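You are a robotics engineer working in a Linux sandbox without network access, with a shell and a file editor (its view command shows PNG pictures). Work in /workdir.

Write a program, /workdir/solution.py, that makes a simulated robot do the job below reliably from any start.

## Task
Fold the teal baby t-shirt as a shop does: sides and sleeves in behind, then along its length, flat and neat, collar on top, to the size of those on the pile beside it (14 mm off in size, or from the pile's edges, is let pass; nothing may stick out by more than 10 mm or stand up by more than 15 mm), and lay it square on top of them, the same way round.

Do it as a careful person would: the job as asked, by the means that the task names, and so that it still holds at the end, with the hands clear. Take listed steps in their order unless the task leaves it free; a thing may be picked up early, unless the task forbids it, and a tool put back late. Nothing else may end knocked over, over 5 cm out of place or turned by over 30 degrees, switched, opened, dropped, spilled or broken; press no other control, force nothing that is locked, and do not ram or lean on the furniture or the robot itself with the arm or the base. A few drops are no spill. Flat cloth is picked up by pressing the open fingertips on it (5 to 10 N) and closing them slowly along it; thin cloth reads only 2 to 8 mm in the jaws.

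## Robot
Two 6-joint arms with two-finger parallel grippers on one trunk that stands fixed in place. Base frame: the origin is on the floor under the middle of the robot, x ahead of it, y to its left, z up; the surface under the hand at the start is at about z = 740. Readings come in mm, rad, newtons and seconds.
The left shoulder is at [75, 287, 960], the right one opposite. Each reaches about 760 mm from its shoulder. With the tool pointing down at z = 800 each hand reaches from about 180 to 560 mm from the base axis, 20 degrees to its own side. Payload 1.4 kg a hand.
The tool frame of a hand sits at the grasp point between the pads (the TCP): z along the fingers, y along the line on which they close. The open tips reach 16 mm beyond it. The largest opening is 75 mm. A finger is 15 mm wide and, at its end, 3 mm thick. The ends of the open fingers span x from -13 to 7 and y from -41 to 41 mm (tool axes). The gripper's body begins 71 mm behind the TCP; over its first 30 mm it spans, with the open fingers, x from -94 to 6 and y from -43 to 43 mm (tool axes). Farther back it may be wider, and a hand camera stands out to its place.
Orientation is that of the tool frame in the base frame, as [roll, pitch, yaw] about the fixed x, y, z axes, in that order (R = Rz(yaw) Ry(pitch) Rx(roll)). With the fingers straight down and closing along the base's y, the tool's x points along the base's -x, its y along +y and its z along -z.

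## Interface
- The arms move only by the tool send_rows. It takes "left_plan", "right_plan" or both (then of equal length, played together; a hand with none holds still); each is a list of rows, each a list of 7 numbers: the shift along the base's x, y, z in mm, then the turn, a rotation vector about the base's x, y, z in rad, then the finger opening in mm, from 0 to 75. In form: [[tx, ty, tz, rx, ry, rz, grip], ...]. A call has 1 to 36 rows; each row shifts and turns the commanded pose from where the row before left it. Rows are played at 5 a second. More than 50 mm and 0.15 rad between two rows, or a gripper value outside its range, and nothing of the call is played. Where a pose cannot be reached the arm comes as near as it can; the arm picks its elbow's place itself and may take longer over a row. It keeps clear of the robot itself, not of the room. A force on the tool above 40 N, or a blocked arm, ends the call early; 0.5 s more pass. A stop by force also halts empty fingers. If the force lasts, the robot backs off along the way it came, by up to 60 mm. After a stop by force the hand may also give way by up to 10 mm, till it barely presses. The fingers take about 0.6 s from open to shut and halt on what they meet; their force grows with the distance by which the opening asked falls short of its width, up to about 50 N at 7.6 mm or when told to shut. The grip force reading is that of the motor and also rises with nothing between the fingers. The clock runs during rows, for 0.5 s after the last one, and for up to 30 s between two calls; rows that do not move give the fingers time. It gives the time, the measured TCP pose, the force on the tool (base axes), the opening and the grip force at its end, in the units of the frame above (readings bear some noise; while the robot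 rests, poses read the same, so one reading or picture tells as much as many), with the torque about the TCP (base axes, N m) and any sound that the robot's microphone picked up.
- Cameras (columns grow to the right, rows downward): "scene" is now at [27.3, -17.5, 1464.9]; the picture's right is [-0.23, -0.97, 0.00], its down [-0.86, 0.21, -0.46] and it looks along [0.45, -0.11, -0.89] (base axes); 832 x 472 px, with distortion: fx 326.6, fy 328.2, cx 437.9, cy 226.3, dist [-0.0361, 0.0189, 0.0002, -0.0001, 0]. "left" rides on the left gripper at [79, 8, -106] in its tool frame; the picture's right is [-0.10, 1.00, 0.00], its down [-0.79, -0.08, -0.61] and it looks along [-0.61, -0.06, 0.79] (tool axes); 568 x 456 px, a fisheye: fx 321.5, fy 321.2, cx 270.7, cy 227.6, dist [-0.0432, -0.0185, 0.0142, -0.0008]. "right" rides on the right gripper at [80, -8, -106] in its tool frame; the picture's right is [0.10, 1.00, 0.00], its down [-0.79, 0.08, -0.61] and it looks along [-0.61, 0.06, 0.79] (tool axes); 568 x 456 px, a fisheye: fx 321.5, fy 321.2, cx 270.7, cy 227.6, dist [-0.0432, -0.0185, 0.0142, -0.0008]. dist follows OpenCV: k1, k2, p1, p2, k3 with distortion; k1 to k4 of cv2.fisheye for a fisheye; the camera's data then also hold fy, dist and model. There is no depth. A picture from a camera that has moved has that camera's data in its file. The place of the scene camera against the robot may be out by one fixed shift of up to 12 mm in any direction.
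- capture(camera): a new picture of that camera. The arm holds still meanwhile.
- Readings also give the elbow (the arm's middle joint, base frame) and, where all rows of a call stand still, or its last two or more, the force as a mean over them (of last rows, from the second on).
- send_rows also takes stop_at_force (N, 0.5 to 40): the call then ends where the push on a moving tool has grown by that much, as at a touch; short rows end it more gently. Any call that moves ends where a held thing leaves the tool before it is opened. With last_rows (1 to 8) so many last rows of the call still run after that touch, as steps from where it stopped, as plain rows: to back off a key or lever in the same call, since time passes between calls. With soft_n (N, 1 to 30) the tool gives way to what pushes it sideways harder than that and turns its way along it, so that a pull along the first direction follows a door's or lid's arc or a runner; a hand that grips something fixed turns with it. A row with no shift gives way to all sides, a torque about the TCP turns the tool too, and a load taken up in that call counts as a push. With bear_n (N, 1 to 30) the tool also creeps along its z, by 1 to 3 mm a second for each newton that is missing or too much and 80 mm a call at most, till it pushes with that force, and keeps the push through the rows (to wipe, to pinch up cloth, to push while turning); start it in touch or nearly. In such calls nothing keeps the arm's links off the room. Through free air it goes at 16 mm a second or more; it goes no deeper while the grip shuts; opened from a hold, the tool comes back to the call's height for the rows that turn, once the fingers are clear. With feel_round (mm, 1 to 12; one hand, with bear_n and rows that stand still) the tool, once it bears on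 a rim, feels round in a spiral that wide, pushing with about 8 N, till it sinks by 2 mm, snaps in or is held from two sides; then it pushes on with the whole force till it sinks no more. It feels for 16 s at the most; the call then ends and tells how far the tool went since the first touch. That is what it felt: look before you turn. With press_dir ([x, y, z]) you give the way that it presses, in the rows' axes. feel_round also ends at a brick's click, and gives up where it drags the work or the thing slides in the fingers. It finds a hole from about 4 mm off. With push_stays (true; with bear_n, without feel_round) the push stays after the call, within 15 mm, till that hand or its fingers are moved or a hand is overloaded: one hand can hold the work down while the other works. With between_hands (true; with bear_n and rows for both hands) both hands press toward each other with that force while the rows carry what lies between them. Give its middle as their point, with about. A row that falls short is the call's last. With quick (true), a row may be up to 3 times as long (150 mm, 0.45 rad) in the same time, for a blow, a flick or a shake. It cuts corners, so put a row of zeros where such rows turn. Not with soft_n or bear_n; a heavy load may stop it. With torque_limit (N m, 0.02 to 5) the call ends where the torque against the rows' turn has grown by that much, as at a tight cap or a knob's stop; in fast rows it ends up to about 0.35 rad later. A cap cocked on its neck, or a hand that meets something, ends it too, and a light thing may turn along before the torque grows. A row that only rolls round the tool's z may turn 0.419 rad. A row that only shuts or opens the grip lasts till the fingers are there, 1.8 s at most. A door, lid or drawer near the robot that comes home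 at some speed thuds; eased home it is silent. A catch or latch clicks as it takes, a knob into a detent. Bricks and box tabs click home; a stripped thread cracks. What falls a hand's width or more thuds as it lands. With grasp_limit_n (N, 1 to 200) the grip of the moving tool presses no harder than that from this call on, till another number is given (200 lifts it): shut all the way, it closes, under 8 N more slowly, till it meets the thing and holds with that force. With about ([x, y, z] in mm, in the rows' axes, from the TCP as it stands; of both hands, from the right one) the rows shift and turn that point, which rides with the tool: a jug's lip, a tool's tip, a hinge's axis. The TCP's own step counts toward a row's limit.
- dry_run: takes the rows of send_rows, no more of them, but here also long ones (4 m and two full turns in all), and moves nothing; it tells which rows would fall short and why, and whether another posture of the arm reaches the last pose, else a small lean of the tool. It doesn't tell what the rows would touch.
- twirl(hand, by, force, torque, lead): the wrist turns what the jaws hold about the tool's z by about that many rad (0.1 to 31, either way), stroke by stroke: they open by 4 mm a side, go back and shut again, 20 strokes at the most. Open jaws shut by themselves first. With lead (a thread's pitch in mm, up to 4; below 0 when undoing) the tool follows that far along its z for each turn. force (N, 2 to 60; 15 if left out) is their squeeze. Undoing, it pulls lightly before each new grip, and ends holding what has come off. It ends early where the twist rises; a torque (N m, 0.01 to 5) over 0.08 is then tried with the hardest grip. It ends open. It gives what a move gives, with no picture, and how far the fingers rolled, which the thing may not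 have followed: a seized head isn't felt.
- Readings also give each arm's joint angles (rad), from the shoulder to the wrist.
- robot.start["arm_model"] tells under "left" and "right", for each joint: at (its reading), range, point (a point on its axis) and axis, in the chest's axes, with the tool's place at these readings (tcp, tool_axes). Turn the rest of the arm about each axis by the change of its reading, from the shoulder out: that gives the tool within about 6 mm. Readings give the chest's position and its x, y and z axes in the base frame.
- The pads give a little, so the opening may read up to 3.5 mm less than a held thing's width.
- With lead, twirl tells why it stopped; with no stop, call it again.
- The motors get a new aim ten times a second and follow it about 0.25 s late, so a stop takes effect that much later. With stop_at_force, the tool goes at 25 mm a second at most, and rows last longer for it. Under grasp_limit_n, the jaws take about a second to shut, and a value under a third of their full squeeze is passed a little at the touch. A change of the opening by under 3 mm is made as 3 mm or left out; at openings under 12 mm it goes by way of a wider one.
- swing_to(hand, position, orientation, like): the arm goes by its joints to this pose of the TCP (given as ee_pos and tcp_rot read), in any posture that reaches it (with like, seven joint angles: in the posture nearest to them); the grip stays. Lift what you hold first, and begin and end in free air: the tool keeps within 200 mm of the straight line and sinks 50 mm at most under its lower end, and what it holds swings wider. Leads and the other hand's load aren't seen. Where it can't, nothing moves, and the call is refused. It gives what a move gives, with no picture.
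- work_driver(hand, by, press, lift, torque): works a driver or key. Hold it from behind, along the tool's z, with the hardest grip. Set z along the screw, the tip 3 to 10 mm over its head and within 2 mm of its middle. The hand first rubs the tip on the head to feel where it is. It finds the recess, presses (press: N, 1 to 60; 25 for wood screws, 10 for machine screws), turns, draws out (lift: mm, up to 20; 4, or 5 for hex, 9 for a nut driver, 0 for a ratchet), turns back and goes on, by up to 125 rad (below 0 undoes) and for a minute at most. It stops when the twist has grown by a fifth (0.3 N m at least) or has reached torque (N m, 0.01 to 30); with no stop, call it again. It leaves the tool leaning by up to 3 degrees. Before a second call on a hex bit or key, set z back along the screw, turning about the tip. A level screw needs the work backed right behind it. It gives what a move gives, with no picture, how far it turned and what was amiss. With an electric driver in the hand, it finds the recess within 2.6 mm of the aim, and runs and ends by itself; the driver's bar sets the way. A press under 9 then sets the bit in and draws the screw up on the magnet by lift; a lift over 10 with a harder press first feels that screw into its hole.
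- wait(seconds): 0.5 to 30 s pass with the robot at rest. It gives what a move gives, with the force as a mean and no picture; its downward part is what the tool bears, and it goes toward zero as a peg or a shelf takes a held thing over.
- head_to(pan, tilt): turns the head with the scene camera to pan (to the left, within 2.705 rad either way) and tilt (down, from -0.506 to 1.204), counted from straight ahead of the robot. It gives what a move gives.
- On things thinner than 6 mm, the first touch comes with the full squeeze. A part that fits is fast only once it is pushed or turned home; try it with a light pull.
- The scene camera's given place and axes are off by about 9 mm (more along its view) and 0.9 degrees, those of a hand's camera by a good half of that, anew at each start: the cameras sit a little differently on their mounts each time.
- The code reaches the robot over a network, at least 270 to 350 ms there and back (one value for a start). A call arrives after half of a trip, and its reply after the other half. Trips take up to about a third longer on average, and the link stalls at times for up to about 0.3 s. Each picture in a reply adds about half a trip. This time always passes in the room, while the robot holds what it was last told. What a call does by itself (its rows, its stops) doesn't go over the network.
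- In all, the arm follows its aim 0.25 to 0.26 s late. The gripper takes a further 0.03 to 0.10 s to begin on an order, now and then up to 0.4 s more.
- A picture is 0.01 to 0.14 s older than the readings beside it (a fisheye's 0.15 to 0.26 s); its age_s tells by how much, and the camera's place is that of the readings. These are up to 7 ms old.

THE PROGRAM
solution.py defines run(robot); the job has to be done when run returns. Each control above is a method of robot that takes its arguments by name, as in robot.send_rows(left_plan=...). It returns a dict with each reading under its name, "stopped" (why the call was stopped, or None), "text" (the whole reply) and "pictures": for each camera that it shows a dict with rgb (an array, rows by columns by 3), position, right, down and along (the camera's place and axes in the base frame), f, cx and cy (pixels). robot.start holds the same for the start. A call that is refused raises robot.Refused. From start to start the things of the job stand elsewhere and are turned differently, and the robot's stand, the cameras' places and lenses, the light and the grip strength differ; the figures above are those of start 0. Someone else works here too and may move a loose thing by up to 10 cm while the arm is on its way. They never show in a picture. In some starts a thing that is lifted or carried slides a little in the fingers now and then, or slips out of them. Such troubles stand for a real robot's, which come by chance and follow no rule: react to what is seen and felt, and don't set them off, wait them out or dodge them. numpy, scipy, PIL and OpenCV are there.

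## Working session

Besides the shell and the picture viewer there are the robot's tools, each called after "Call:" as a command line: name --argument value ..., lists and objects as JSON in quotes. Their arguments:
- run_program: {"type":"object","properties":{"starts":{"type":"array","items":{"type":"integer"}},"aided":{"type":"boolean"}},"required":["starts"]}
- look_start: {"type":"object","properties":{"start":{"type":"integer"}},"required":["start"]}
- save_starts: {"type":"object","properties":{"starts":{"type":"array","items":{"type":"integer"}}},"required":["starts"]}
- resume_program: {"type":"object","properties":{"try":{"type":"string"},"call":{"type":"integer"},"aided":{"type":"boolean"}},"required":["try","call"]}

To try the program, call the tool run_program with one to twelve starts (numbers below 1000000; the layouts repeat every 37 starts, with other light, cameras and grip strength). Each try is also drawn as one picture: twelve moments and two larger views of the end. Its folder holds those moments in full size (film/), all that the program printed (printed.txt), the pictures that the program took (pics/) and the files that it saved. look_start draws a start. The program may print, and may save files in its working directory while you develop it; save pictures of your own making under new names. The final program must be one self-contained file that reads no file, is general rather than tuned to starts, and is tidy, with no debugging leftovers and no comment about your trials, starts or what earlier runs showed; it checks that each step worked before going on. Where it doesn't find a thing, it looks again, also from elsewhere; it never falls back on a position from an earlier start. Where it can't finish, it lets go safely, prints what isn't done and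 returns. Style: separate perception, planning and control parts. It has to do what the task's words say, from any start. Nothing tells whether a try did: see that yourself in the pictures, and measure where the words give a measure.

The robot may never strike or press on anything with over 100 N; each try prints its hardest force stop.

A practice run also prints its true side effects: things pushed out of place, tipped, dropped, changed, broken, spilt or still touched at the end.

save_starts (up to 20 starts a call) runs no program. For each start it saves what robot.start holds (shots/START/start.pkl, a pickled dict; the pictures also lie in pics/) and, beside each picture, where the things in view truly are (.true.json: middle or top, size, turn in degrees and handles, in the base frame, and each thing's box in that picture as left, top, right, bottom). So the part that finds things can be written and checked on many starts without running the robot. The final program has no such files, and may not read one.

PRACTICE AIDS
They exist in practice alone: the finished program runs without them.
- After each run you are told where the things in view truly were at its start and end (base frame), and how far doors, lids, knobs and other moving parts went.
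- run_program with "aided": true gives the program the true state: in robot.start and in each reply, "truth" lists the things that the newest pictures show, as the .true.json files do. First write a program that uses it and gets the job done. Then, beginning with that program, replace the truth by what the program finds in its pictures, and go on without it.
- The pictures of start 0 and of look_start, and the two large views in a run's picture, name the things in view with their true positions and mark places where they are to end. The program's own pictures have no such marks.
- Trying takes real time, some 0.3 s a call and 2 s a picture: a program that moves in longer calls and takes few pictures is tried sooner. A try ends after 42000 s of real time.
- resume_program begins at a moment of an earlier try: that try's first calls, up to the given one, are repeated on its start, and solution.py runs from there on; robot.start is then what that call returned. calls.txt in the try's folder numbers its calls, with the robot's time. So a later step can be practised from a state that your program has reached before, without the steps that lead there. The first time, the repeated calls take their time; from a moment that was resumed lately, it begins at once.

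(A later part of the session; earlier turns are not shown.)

View /workdir/dev/m.png

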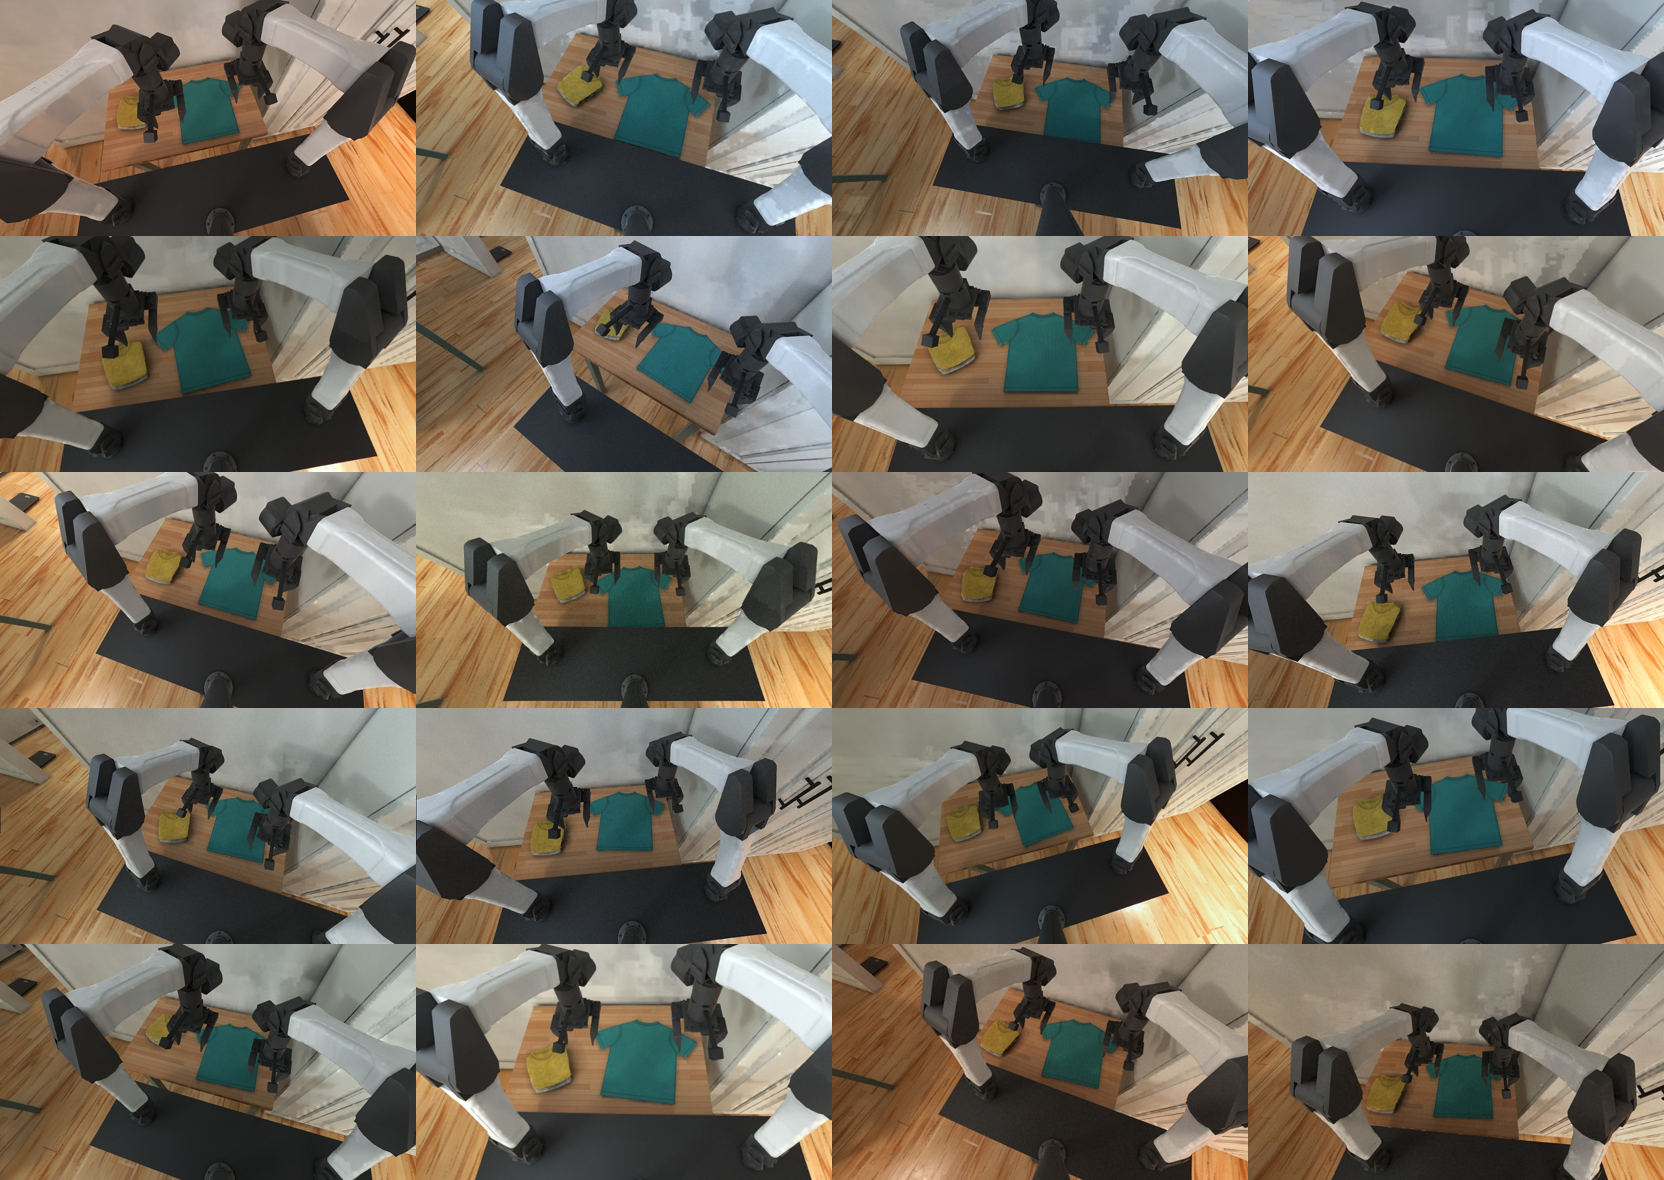

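```bash
cd /workdir; cat > dev/cam.py <<'E'
import numpy as np, cv2, pickle, json
def project(p,P):
    P=np.asarray(P,float)
    d=P-np.asarray(p['position'])
    x=d@np.asarray(p['right']);y=d@np.asarray(p['down']);z=d@np.asarray(p['along'])
    k=p['dist']
    if p['model']=='fisheye':
        r=np.hypot(x,y);th=np.arctan2(r,z);t2=th*th
        s=th*(1+t2*(k[0]+t2*(k[1]+t2*(k[2]+t2*k[3]))))/np.maximum(r,1e-9)
        u,v=x*s,y*s
    else:
        z=np.maximum(z,1e-6);a,b=x/z,y/z;r2=a*a+b*b
        s=1+r2*(k[0]+r2*(k[1]+r2*k[4]))
        u=a*s+2*k[2]*a*b+k[3]*(r2+2*a*a);v=b*s+k[2]*(r2+2*b*b)+2*k[3]*a*b
    return np.stack([p['cx']+p['f']*u,p['cy']+p['fy']*v],-1)
def ortho(p,z=742,x0=100,x1=800,y0=-350,y1=650,res=1.0):
    xs=np.arange(x1,x0,-res);ys=np.arange(y1,y0,-res)
    X,Y=np.meshgrid(xs,ys,indexing='ij')
    uv=project(p,np.stack([X,Y,np.full_like(X,z)],-1)).astype(np.float32)
    return cv2.remap(p['rgb'],uv[...,0],uv[...,1],cv2.INTER_CUBIC)
def load(path):
    p=json.load(open(path.replace('.png','.json')));p['rgb']=cv2.imread(path)[...,::-1].copy();return p
def start(i): return pickle.load(open(f'/workdir/shots/{i}/start.pkl','rb'))
def save(n,im): cv2.imwrite(n,np.ascontiguousarray(im[...,::-1]))
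E
cd dev; python3 -c "
from cam import *
a=[ortho(start(i)['pictures'][c]) for i,c in [(17,'scene'),(17,'left'),(13,'scene'),(6,'left')]]
save('m.png',np.vstack([np.hstack(a[:2]),np.hstack(a[2:])]))
"
```

```text
(no output)
```

View /workdir/dev/m.png

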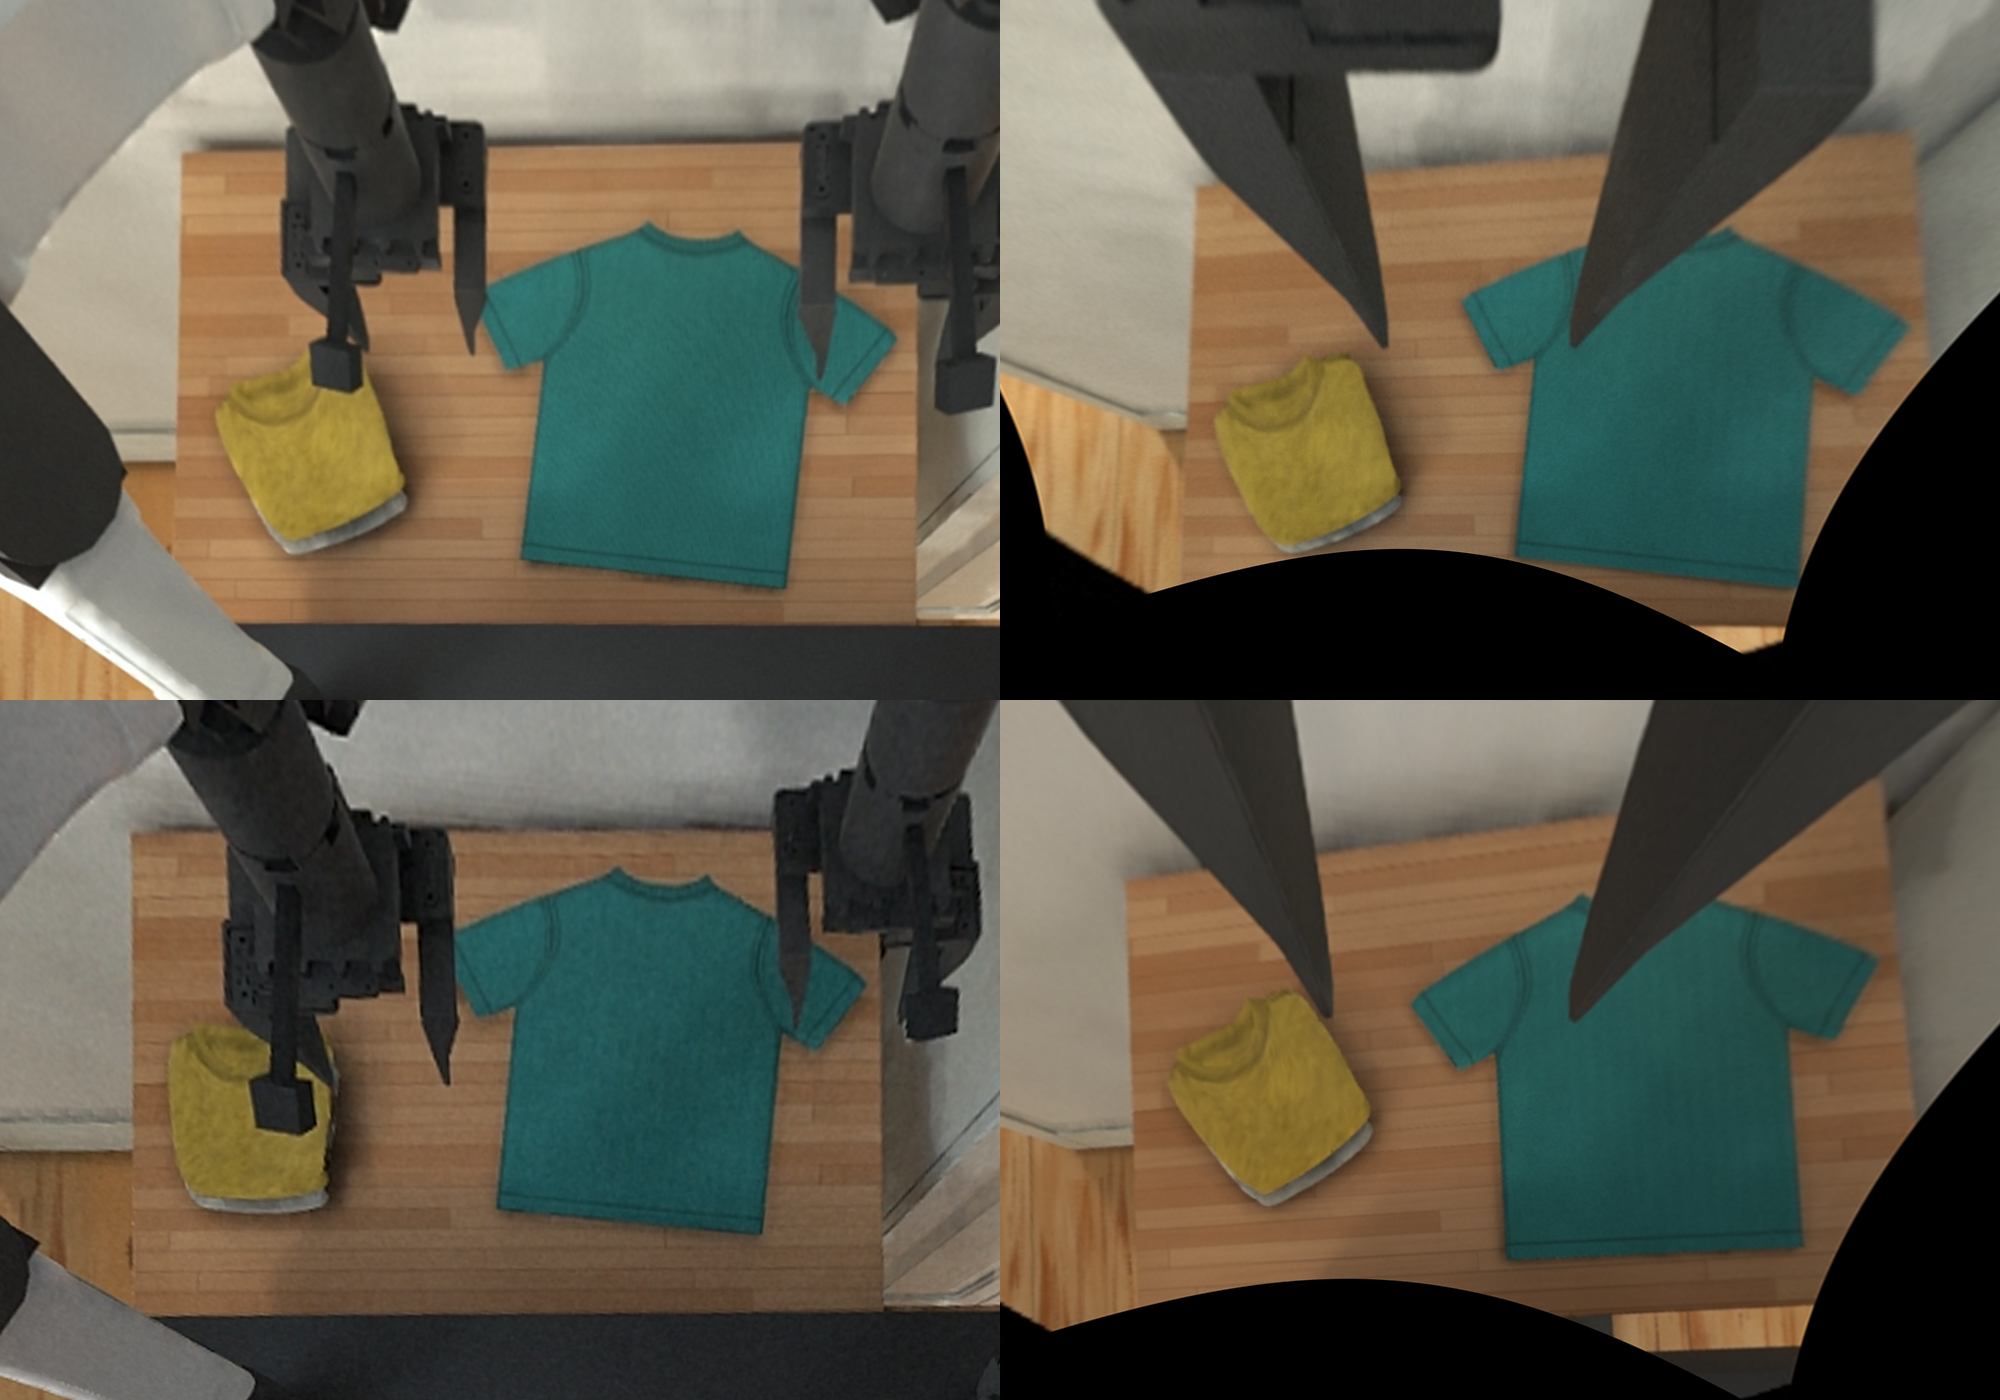

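```bash
cd /workdir; cat > solution.py <<'E'
import numpy as np, time, json
from scipy.spatial.transform import Rotation as Rot
R0=np.diag([-1.,1,-1])
def Rz(a): return Rot.from_euler('z',a).as_matrix()
class B:
    def __init__(s,robot):
        s.r=robot; s.last=robot.start
        s.p={h:np.array(s.last[h+'_ee_pos'],float) for h in('left','right')}
        s.R={h:Rot.from_euler('xyz',s.last[h+'_tcp_rot']).as_matrix() for h in('left','right')}
        s.g={'left':75.,'right':75.}
    def show(s,tag,h):
        l=s.last
        print(tag,'t',l['time_s'],'cmd',s.p[h].round(1),'meas',l[h+'_ee_pos'],l[h+'_tcp_rot'],'F',l[h+'_force'],'op',l[h+'_opening'],l[h+'_gripper_force'],l['stopped'],list(l.get('pictures',{})),'wall',round(time.time()-T0,1))
    def go(s,tg,step=30,**kw):
        n=1
        for h,(p,R,g) in tg.items():
            n=max(n,np.linalg.norm(p-s.p[h])/step,np.linalg.norm(Rot.from_matrix(R@s.R[h].T).as_rotvec())/0.12)
        n=max(int(np.ceil(n)),kw.pop('n',1));pl={}
        for h,(p,R,g) in tg.items():
            d=(np.array(p)-s.p[h])/n;w=Rot.from_matrix(R@s.R[h].T).as_rotvec()/n
            pl[h+'_plan']=[[*map(float,d),*map(float,w),float(s.g[h]+(g-s.g[h])*(k+1)/n)] for k in range(n)]
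            s.p[h]=np.array(p,float);s.R[h]=R;s.g[h]=g
        s.last=s.r.send_rows(**pl,**kw)
        for h in tg: s.show('go '+h,h)
T0=time.time()
def run(robot):
    b=B(robot)
    print(robot.start['truth'])
    tr={t['name']:t for t in robot.start['truth']}['teal baby t-shirt']
    c=np.array(tr['own_corners'])
    r=robot.head_to(pan=0.1,tilt=1.1); print(r.keys(), list(r.get('pictures',{})))
    A=np.array
    b.go({'left':(A([230,330,950.]),R0,75),'right':(A([230,-260,950.]),R0,75)})
    print(b.last['text'])
    r=robot.capture(camera='scene'); print(r.keys(), time.time()-T0)
    p=c[0]+[25,20,0]
    b.go({'right':(A([p[0],p[1],800.]),R0,40)})
    b.go({'right':(A([p[0],p[1],770.]),R0,40)})
    robot.capture(camera='right')
    b.go({'right':(A([p[0],p[1],770.]),R0,40)},n=8,bear_n=7)
    print(b.last['text'])
    robot.capture(camera='right')
    b.go({'right':(A([p[0],p[1],770.]),R0,0)},n=10,bear_n=7)
    print(b.last['text'])
    robot.capture(camera='right')
    b.go({'right':(A([p[0],p[1],810.]),R0,0)},n=5)
    robot.capture(camera='right');robot.capture(camera='scene')
    b.go({'right':(A([p[0],p[1]+70,800.]),R0,0)},n=5)
    b.go({'right':(A([p[0],p[1]+70,790.]),R0,0)},n=5)
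    robot.capture(camera='right');robot.capture(camera='scene')
    b.go({'right':(A([p[0],p[1]+70,790.]),R0,40)},n=5)
    b.go({'right':(A([230,-260,950.]),R0,75)})
    r=robot.capture(camera='scene'); print(r['truth'])
E
```

```text
(no output)
```

Call:
run_program --starts '[0]' --aided true

```text
start 0: the program ran to its end; ended at 39 s after 20 calls; force stops 0; side effects: none; picture: runs/004_start0/film.png
truly, at the start (base frame, mm): teal baby t-shirt middle [453.0, -36.0, 742.0], its own corners (two of the hem, then the upper outer ends) [[268.0, -168.0, 742.0], [273.0, 101.0, 745.0], [544.0, 171.0, 743.0], [537.0, -247.0, 743.0]], the middle of its top edge [613.0, -39.0, 742.0], 100% lying open; larder left door middle [398.0, -525.0, 998.0], turned to 0.0 degrees (shut 0.0, open 98.0); folded yellow baby t-shirt middle [490.0, 307.0, 770.0], turned -97.0 degrees; folded white baby t-shirt middle [487.0, 304.0, 750.0], turned -100.0 degrees
truly, at the end (base frame, mm): teal baby t-shirt middle [442.0, -37.0, 744.0], its own corners (two of the hem, then the upper outer ends) [[270.0, -82.0, 754.0], [262.0, 86.0, 744.0], [532.0, 166.0, 743.0], [502.0, -237.0, 741.0]], the middle of its top edge [604.0, -44.0, 742.0], 93% lying open; folded yellow baby t-shirt middle [490.0, 307.0, 770.0], turned -97.0 degrees; larder left door middle [398.0, -525.0, 998.0], turned to 0.0 degrees (shut 0.0, open 98.0); folded white baby t-shirt middle [487.0, 304.0, 750.0], turned -100.0 degrees
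truly, parts that move: larder left door turns from 0 (shut) to 98 (open) degrees: 0 at the start, 0 to 0 on the way, 0 at the end
3.137] F [-0.5, 0.6, 10.6] op 3.5 13.7 None [] wall 290.2
time_s: 19.9
left_ee_pos: [228.9, 328.9, 950.4]
left_tcp_rot: [3.138, -0.007, -3.138]
left_force: [0.7, -0.6, 0.2]
left_mean force: [0.81, -0.03, 0.43]
left_ft_torque: [0.05, 0.01, 0.03]
left_opening: 75.0
left_gripper_force: 0.1
left_joint angles: [-0.133, -0.208, 0.0, 2.129, 1.227, 1.576, -0.129]
left_elbow: [26.0, 295.0, 1217.9]
right_ee_pos: [293.3, -140.3, 756.6]
right_tcp_rot: [3.105, -0.01, 3.137]
right_force: [-0.5, 0.6, 10.6]
right_mean force: [1.06, 1.02, 10.04]
right_ft_torque: [0.08, -0.03, 0.02]
right_opening: 3.5
right_gripper_force: 13.7
right_joint angles: [0.503, 0.531, 0.0, 2.142, 0.461, 1.534, 0.508]
right_elbow: [195.1, -226.0, 1188.1]
right joints allow a turn about the tool's z of: [1.571, -2.618]
chest position: [-0.1, 0.1, 960.0]
chest axes: [[1.0, 0.0, 0.0001], [0.0, 1.0, -0.0001], [-0.0001, 0.0001, 1.0]]
head pan, tilt: [0.098, 1.1]
go right t 22.4 cmd [ 293. -148.  810.] meas [292.8, -145.0, 791.9] [3.131, -0.004, 3.142] F [0.0, 0.6, -2.8] op 3.3 12.4 None [] wall 345.5
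go right t 25.3 cmd [293. -78. 800.] meas [293.6, -77.1, 783.9] [3.13, 0.0, -3.135] F [-3.9, -3.2, 1.2] op 3.3 12.9 None [] wall 406.3
go right t 27.2 cmd [293. -78. 790.] meas [293.1, -76.2, 774.8] [3.133, -0.003, -3.136] F [0.3, 0.1, 1.8] op 3.3 12.8 None [] wall 436.7
go right t 35.4 cmd [293. -78. 790.] meas [292.9, -77.5, 773.3] [3.142, -0.004, -3.138] F [-0.2, -0.8, -0.6] op 40.5 0.1 None [] wall 575.0
go right t 38.0 cmd [ 230. -260.  950.] meas [231.7, -257.3, 932.0] [-3.135, -0.002, 3.138] F [0.1, 0.2, -2.7] op 74.8 0.1 None [] wall 596.7
[{'name': 'teal baby t-shirt', 'centre': [442.0, -37.0, 744.0], 'corners': [[491.0, -243.0, 742.0], [615.0, -92.0, 742.0], [523.0, 173.0, 743.0], [262.0, 86.0, 744.0]], 'top_z': 769.0, 'own_corners': [[270.0, -82.0, 754.0], [262.0, 86.0, 744.0], [532.0, 166.0, 743.0], [502.0, -237.0, 741.0]], 'lies_open': 0.93, 'neck': [604.0, -44.0, 742.0]}, {'name': 'folded yellow baby t-shirt', 'centre': [490.0, 307.0, 770.0], 'size': [163.0, 178.0, 20.0], 'yaw': -97.0, 'tilt': 0, 'foot_top_z': [760.0, 780.0]}, {'name': 'larder left door', 'centre': [398.0, -525.0, 998.0], 'handles': [[355.0, -645.0, 1050.0]], 'moves': 'turns', 'axis': [0.0, 0.0, -1.0], 'pivot': [391.0, -374.0, 0.0], 'now': 0.0, 'shut_open': [0.0, 98.0]}, {'name': 'folded white baby t-shirt', 'centre': [487.0, 304.0, 750.0], 'size': [163.0, 178.0, 20.0], 'yaw': -100.0, 'tilt': 0, 'foot_top_z': [738.0, 762.0]}]
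```

```bash
cd /workdir; ls runs/004_start0 runs/004_start0/pics runs/004_start0/film; cat runs/004_start0/calls.txt | cut -c1-200; grep -E '^(go|dict)' runs/004_start0/printed.txt | cut -c1-400; grep -n -iE 'bear|creep|push' runs/004_start0/printed.txt | cut -c1-300
```

```text
runs/004_start0:
calls.txt
film
film.png
pics
printed.txt
solution.py

runs/004_start0/film:
00_0s.png
01_4s.png
02_4s.png
03_11s.png
04_20s.png
05_23s.png
06_23s.png
07_28s.png
08_35s.png
09_38s.png
10_38s.png
11_39s.png

runs/004_start0/pics:
000_left.json
000_left.png
000_right.json
000_right.png
000_scene.json
000_scene.png
003_scene.json
003_scene.png
006_right.json
006_right.png
009_right.json
009_right.png
012_right.json
012_right.png
014_right.json
014_right.png
015_scene.json
015_scene.png
018_right.json
018_right.png
019_scene.json
019_scene.png
023_scene.json
023_scene.png
1 1.5 s head_to
2 4.1 s send_rows
3 4.5 s capture
4 6.9 s send_rows
5 8.0 s send_rows
6 8.3 s capture
7 10.8 s send_rows
8 11.2 s capture
9 19.9 s send_rows
10 20.3 s capture
11 22.4 s send_rows
12 22.8 s capture
13 23.2 s capture
14 25.3 s send_rows
15 27.2 s send_rows
16 27.5 s capture
17 28.0 s capture
18 35.4 s send_rows
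19 38.0 s send_rows
20 38.3 s capture
dict_keys(['stopped', 'text', 'time_s', 'left_ee_pos', 'left_tcp_rot', 'left_force', 'left_ft_torque', 'left_opening', 'left_gripper_force', 'left_joint angles', 'left_elbow', 'right_ee_pos', 'right_tcp_rot', 'right_force', 'right_ft_torque', 'right_opening', 'right_gripper_force', 'right_joint angles', 'right_elbow', 'chest position', 'chest axes', 'head pan, tilt', 'truth', 'pictures']) []
go left t 4.1 cmd [230. 330. 950.] meas [229.1, 328.8, 950.9] [3.138, -0.007, -3.138] F [4.1, -0.1, 1.3] op 75.0 0.0 None [] wall 15.0
go right t 4.1 cmd [ 230. -260.  950.] meas [230.8, -260.3, 950.3] [3.14, -0.005, 3.138] F [2.7, 1.7, 2.0] op 75.0 0.0 None [] wall 15.0
dict_keys(['stopped', 'text', 'taken', 'truth', 'pictures']) 18.481817722320557
go right t 6.9 cmd [ 293. -148.  800.] meas [293.4, -147.1, 801.0] [3.14, -0.004, -3.135] F [-3.5, -2.9, 1.0] op 40.0 0.2 None [] wall 27.5
go right t 8.0 cmd [ 293. -148.  770.] meas [294.6, -147.0, 772.2] [3.138, -0.002, -3.136] F [0.4, 0.7, 0.5] op 40.0 0.1 None [] wall 31.4
go right t 10.8 cmd [ 293. -148.  770.] meas [293.8, -147.0, 757.0] [3.138, -0.006, -3.136] F [-0.7, -1.6, 9.8] op 39.8 0.0 None [] wall 68.1
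go right t 19.9 cmd [ 293. -148.  770.] meas [293.3, -140.3, 756.6] [3.105, -0.01, 3.137] F [-0.5, 0.6, 10.6] op 3.5 13.7 None [] wall 290.2
go right t 22.4 cmd [ 293. -148.  810.] meas [292.8, -145.0, 791.9] [3.131, -0.004, 3.142] F [0.0, 0.6, -2.8] op 3.3 12.4 None [] wall 345.5
go right t 25.3 cmd [293. -78. 800.] meas [293.6, -77.1, 783.9] [3.13, 0.0, -3.135] F [-3.9, -3.2, 1.2] op 3.3 12.9 None [] wall 406.3
go right t 27.2 cmd [293. -78. 790.] meas [293.1, -76.2, 774.8] [3.133, -0.003, -3.136] F [0.3, 0.1, 1.8] op 3.3 12.8 None [] wall 436.7
go right t 35.4 cmd [293. -78. 790.] meas [292.9, -77.5, 773.3] [3.142, -0.004, -3.138] F [-0.2, -0.8, -0.6] op 40.5 0.1 None [] wall 575.0
go right t 38.0 cmd [ 230. -260.  950.] meas [231.7, -257.3, 932.0] [-3.135, -0.002, 3.138] F [0.1, 0.2, -2.7] op 74.8 0.1 None [] wall 596.7
```

View /workdir/runs/004_start0/film.png

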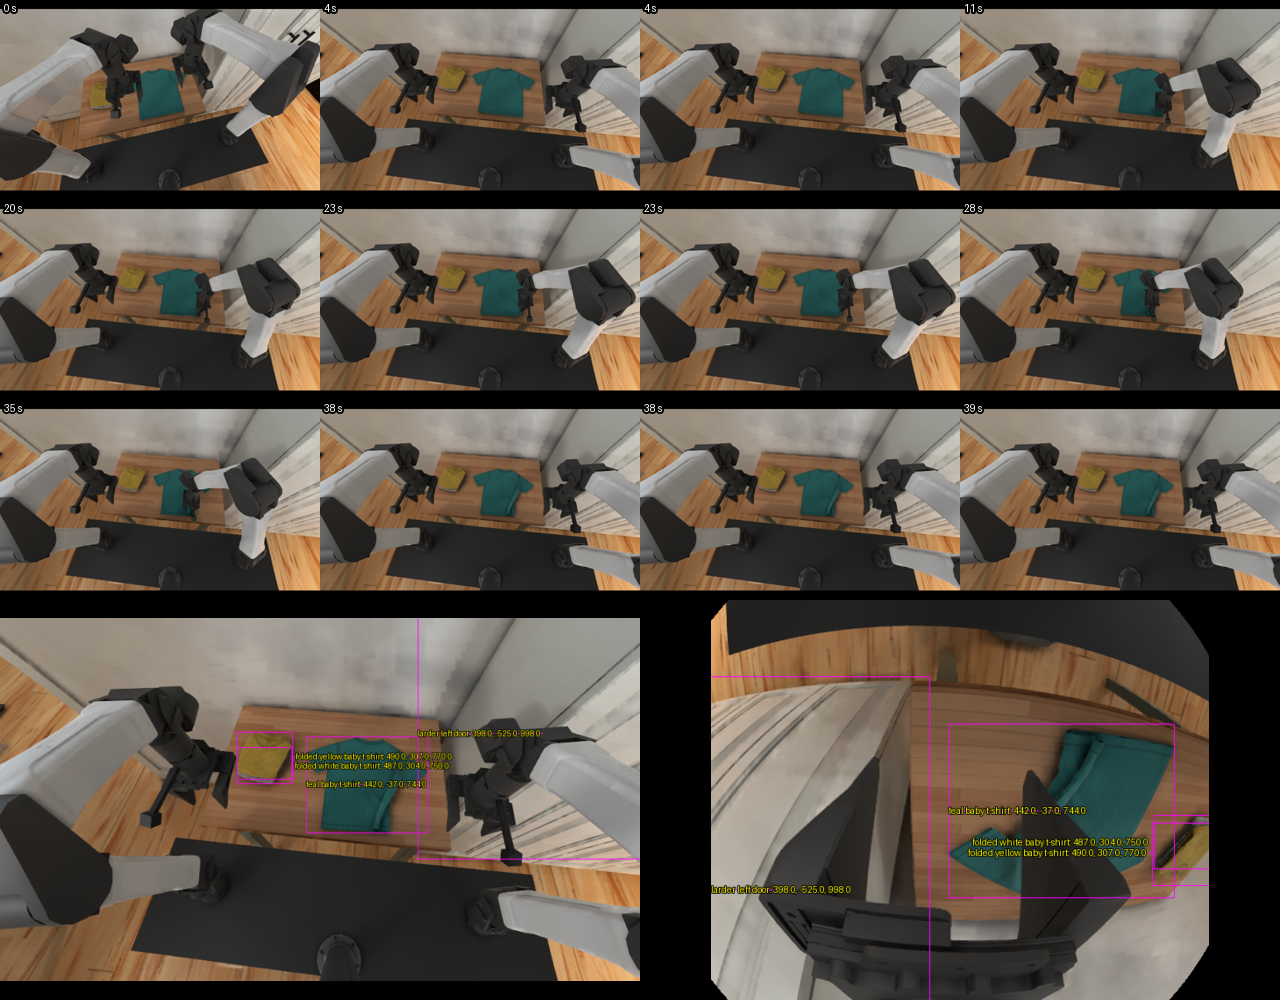

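```bash
cd /workdir/dev; python3 -c "
from cam import *
d='../runs/004_start0/pics/'
a=[load(d+n+'_right.png')['rgb'][::-1,::-1] for n in ['006','009','012','014','018']]
o=ortho(load(d+'023_scene.png'),x0=220,x1=676,y0=-320,y1=248)
save('m.png',np.vstack([np.hstack(a[:3]),np.hstack(a[3:]+[o])]))
"; sed -n '/go right t 10.8/,/go right t 19.9/p' ../runs/004_start0/printed.txt | cut -c1-200 | grep -v left_
```

```text
go right t 10.8 cmd [ 293. -148.  770.] meas [293.8, -147.0, 757.0] [3.138, -0.006, -3.136] F [-0.7, -1.6, 9.8] op 39.8 0.0 None [] wall 68.1
time_s: 10.8
right_ee_pos: [293.8, -147.0, 757.0]
right_tcp_rot: [3.138, -0.006, -3.136]
right_force: [-0.7, -1.6, 9.8]
right_mean force: [-0.21, -0.37, 3.84]
right_ft_torque: [0.1, -0.03, -0.03]
right_opening: 39.8
right_gripper_force: 0.0
right_joint angles: [0.501, 0.529, 0.0, 2.142, 0.475, 1.566, 0.496]
right_elbow: [194.1, -226.0, 1187.9]
right joints allow a turn about the tool's z of: [1.571, -2.618]
chest position: [0.0, -0.0, 960.0]
chest axes: [[1.0, 0.0, 0.0001], [0.0, 1.0, 0.0], [-0.0001, 0.0, 1.0]]
head pan, tilt: [0.098, 1.1]
go right t 19.9 cmd [ 293. -148.  770.] meas [293.3, -140.3, 756.6] [3.105, -0.01, 3.137] F [-0.5, 0.6, 10.6] op 3.5 13.7 None [] wall 290.2
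```

View /workdir/dev/m.png

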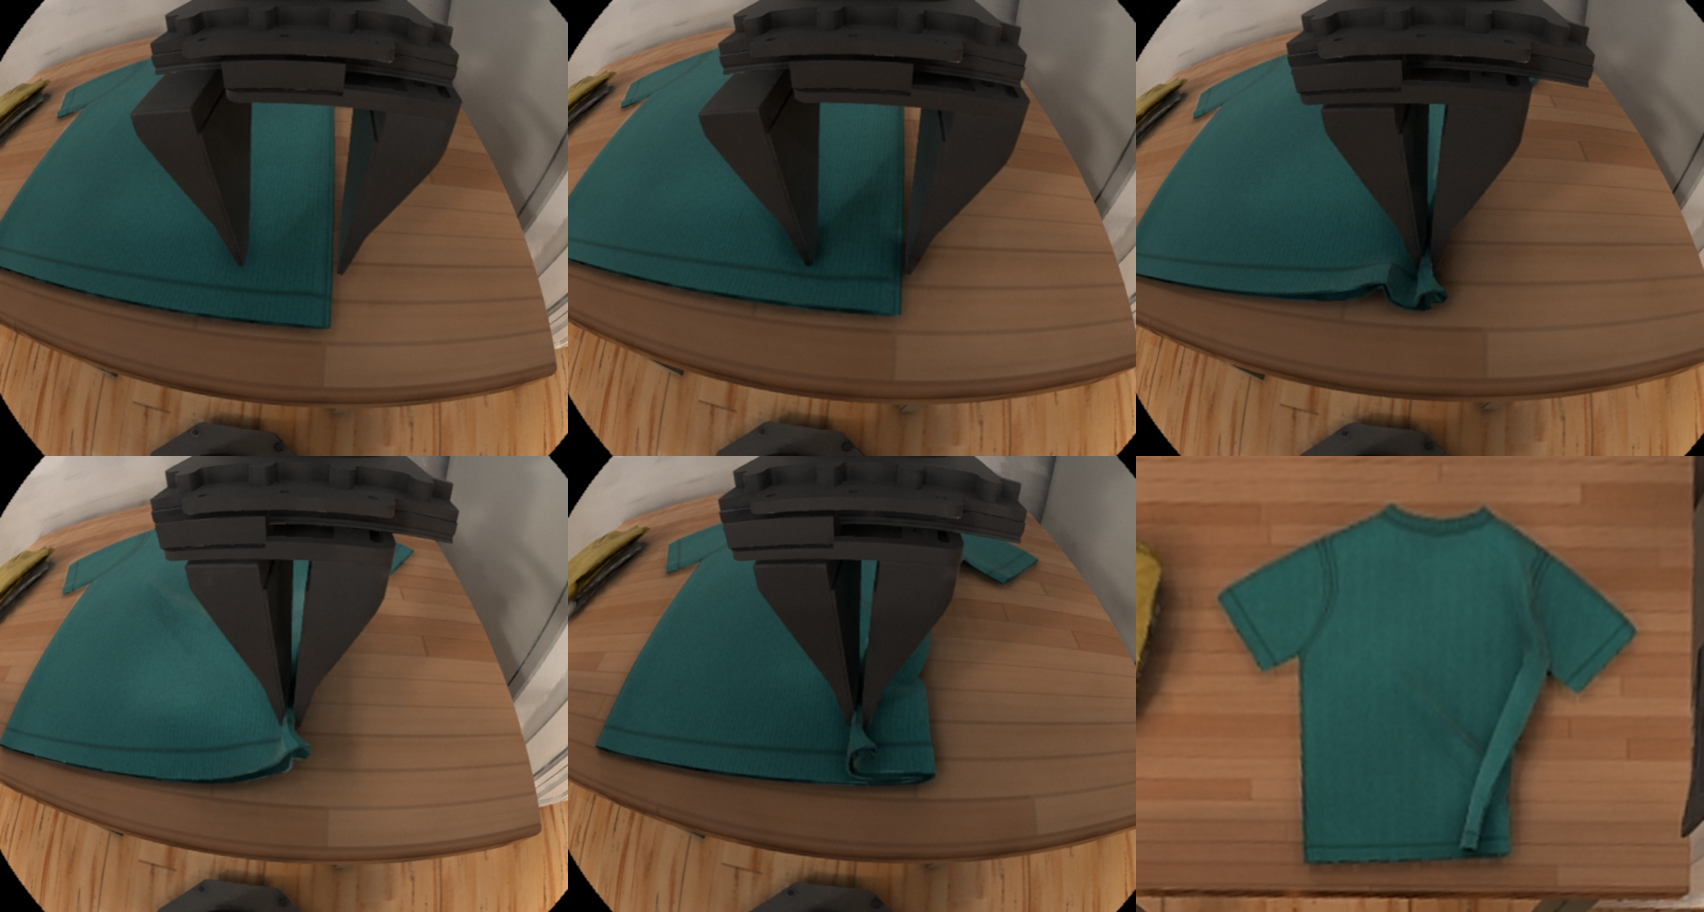

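```bash
cd /workdir/dev; which gcc cc g++ clang tcc rustc go; python3 -V; python3 -c "
import pkgutil;print([m.name for m in pkgutil.iter_modules() if not m.name.startswith('_')][-400:])" | tr ',' '\n' | grep -iE 'numba|torch|jax|mujoco|sk|matplotlib|cython|warp|taichi' | tr '\n' ' '
python3 -c "
from cam import *
np.set_printoptions(precision=1,suppress=True)
for i in (0,1,5):
  m=start(i)['arm_model']
  for h in m:
    P=np.array(m[h]['point']);print(i,h,np.linalg.norm(np.diff(P,axis=0),axis=1),np.array(m[h]['tool_axes'])@(P[4:]-m[h]['tcp']).T)
a=load('../runs/004_start0/pics/003_scene.png')['rgb'];b=load('../runs/004_start0/pics/019_scene.png')['rgb']
save('m.png',cv2.resize(np.vstack([a[60:400],b[60:400]]),None,fx=1.8,fy=1.8,interpolation=cv2.INTER_CUBIC))
"
```

```text
Python 3.13.15
 'mujoco' 0 left [ 45.5   0.  264.  252.3  83.9  53. ] [[ -43.6  -73.9  -44. ]
 [  -0.4  -25.8   -0. ]
 [-240.3 -166.3 -131. ]]
0 right [ 45.5   0.  264.  252.2  83.9  53. ] [[ -43.8  -79.8  -44. ]
 [   0.5   16.8   -0.1]
 [-240.4 -166.4 -131.1]]
1 left [ 45.5   0.  264.  252.3  83.9  53. ] [[ -43.9  -82.2  -44. ]
 [  -0.4  -10.2   -0. ]
 [-240.3 -166.3 -131. ]]
1 right [ 45.5   0.  264.  252.2  83.8  53. ] [[ -44.1  -77.3  -44. ]
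 [  -0.3   21.2   -0. ]
 [-240.3 -166.3 -131. ]]
5 left [ 45.5   0.  264.  252.2  83.9  53. ] [[ -44.   -82.8  -44. ]
 [   0.5   -6.9    0. ]
 [-240.3 -166.3 -131. ]]
5 right [ 45.5   0.  264.  252.3  83.9  52.9] [[ -44.1  -76.   -44. ]
 [  -0.2   23.1    0. ]
 [-240.4 -166.3 -131.1]]which: no gcc in (/usr/local/sbin:/usr/local/bin:/usr/sbin:/usr/bin:/sbin:/bin)
which: no cc in (/usr/local/sbin:/usr/local/bin:/usr/sbin:/usr/bin:/sbin:/bin)
which: no g++ in (/usr/local/sbin:/usr/local/bin:/usr/sbin:/usr/bin:/sbin:/bin)
which: no clang in (/usr/local/sbin:/usr/local/bin:/usr/sbin:/usr/bin:/sbin:/bin)
which: no tcc in (/usr/local/sbin:/usr/local/bin:/usr/sbin:/usr/bin:/sbin:/bin)
which: no rustc in (/usr/local/sbin:/usr/local/bin:/usr/sbin:/usr/bin:/sbin:/bin)
which: no go in (/usr/local/sbin:/usr/local/bin:/usr/sbin:/usr/bin:/sbin:/bin)
```

View /workdir/dev/m.png

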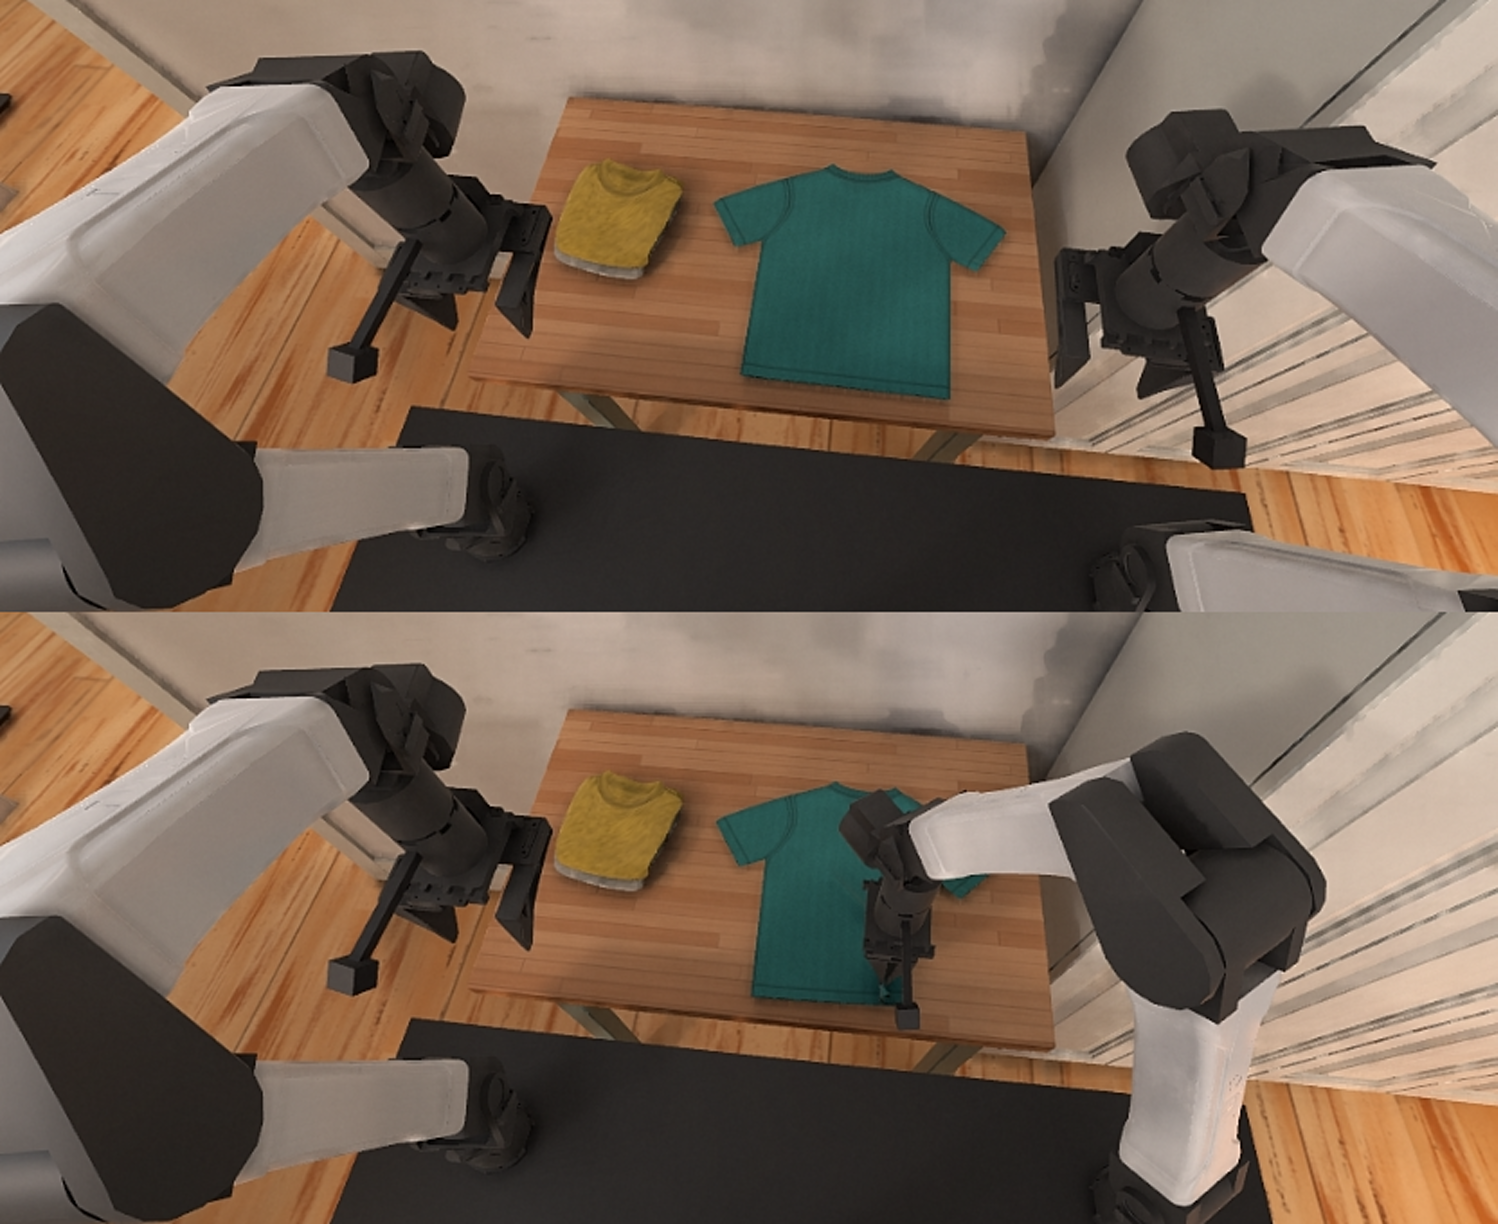

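```bash
cd /workdir/dev; python3 -c "
import mujoco;print(mujoco.__version__)
m=mujoco.MjModel.from_xml_string('<mujoco><worldbody><flexcomp type=\"grid\" count=\"5 5 1\" spacing=\".01 .01 .01\" name=\"a\" dim=\"2\"><edge equality=\"true\"/></flexcomp></worldbody></mujoco>');print(m.nv)
" 2>&1 | tail -3
cat > kin.py <<'E'
import numpy as np
from scipy.spatial.transform import Rotation as Rot
UP=np.array([0,0,1.])
BASE={'left':np.array([60.,300,960]),'right':np.array([60.,-300,960])}
def ik(hand,p,R):
    """returns joints (az,shoulder,elbow,pitch,yaw,roll), points"""
    b=BASE[hand];z=R[:,2]
    w=p-44*R[:,0]-169.9*z
    az=np.arctan2(w[1]-b[1],w[0]-b[0]);er=np.array([np.cos(az),np.sin(az),0]);et=np.array([-er[1],er[0],0])
    yaw=np.arcsin(np.clip(z@et,-1,1));u=z-(z@et)*et;u/=np.linalg.norm(u)
    wr=w-70.4*u;sh=b+20*er
    d=wr-sh;r=d@er;h=d[2];L=np.hypot(r,h)
    a,c=264,252.3
    ok=L<a+c
    Lc=min(L,a+c-1e-6)
    el=np.arctan2(h,r)+np.arccos((a*a+Lc*Lc-c*c)/(2*a*Lc))
    e=sh+a*(np.cos(el)*er+np.sin(el)*UP)
    f=wr-e;fa=np.arctan2(f[2],f@er)+np.arctan2(60,245)*0
    ua=np.arctan2(u[2],u@er)
    y0=np.cross(z,np.cross(et,z));y0/=np.linalg.norm(y0)
    roll=np.arctan2(np.cross(y0,R[:,1])@z,y0@R[:,1])
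    return dict(L=L,az=az,sh=np.pi/2-el,elbow=el-fa,pitch=fa-ua,yaw=yaw,roll=roll,e=e,wr=wr,w=w,shp=sh)
if __name__=='__main__':
    from cam import start
    np.set_printoptions(precision=3,suppress=True)
    for i in (0,1,5):
      s=start(i)
      for h in BASE:
        k=ik(h,np.array(s[h+'_ee_pos']),Rot.from_euler('xyz',s[h+'_tcp_rot']).as_matrix())
        print(h,np.array([k[n] for n in('az','sh','elbow','pitch','yaw','roll')]),np.delete(s[h+'_joint angles'],2),k['e'].round(),s[h+'_elbow'])
E
python3 kin.py
```

```text
3.10.0
75
left [-0.715  0.196  1.213  1.729 -0.006 -0.712] [0.716 0.195 1.454 1.489 1.564 0.712] [ 114.  253. 1219.] [114.1, 253.1, 1219.2]
right [0.443 0.114 1.311 1.715 0.008 0.44 ] [0.445 0.115 1.55  1.475 1.564 0.44 ] [ 105. -279. 1222.] [105.0, -277.9, 1221.9]
left [-0.265  0.212  1.458  1.468 -0.006 -0.26 ] [0.265 0.213 1.698 1.227 1.566 0.26 ] [ 133.  280. 1218.] [132.9, 280.0, 1217.8]
right [ 0.571  0.328  1.216  1.599 -0.003  0.566] [0.572 0.328 1.456 1.36  1.574 0.567] [ 148. -243. 1210.] [148.1, -243.1, 1210.1]
left [-0.181  0.104  1.331  1.704  0.007 -0.177] [0.18  0.103 1.573 1.463 1.578 0.178] [ 107.  291. 1223.] [107.0, 290.9, 1222.9]
right [ 0.631  0.433  1.163  1.543 -0.004  0.627] [0.632 0.433 1.401 1.302 1.574 0.627] [ 166. -223. 1200.] [166.0, -223.0, 1199.8]
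```

```bash
cd /workdir/dev; cat > t.py <<'E'
from cam import *
p=load('../runs/004_start0/pics/003_scene.png')
o=ortho(p,x0=220,x1=676,y0=-320,y1=248).astype(float)
m=((o[...,1]-o[...,0])/(o[...,1]+o[...,0]+10)>0.02)&(o[...,2]>o[...,0])
m=cv2.morphologyEx(m.astype(np.uint8),cv2.MORPH_OPEN,np.ones((3,3)))
c=max(cv2.findContours(m,cv2.RETR_EXTERNAL,cv2.CHAIN_APPROX_NONE)[0],key=len)
q=cv2.approxPolyDP(c,3,True)[:,0]
P=np.c_[676-q[:,1],248-q[:,0]]
a=np.radians(-1.05);u=np.array([np.cos(a),np.sin(a)]);v=np.array([-u[1],u[0]])
print(np.c_[P,(P-[270.5,-33.5])@u,(P-[270.5,-33.5])@v].round())
im=np.hstack([cv2.resize(load('../runs/004_start0/pics/009_right.png')['rgb'][::-1,::-1][170:330,200:400],None,fx=3,fy=3,interpolation=cv2.INTER_CUBIC),cv2.resize(start(17)['pictures']['scene']['rgb'][110:230,500:620],None,fx=4,fy=4,interpolation=cv2.INTER_CUBIC)])
save('m.png',np.clip(255*(im/255.)**.6,0,255).astype(np.uint8))
E
python3 t.py
```

```text
[[ 550.  167.  276.  206.]
 [ 538.  167.  264.  205.]
 [ 477.  129.  203.  166.]
 [ 487.   98.  214.  135.]
 [ 482.   90.  209.  127.]
 [ 282.   92.    9.  126.]
 [ 277. -173.    9. -139.]
 [ 478. -179.  210. -142.]
 [ 482. -185.  214. -148.]
 [ 469. -218.  202. -181.]
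 [ 530. -259.  264. -221.]
 [ 540. -260.  274. -222.]
 [ 546. -254.  279. -215.]
 [ 632.  -95.  363.  -55.]
 [ 621.  -53.  351.  -13.]
 [ 625.  -20.  354.   20.]
 [ 634.   -5.  363.   35.]
 [ 583.  111.  310.  150.]]
```

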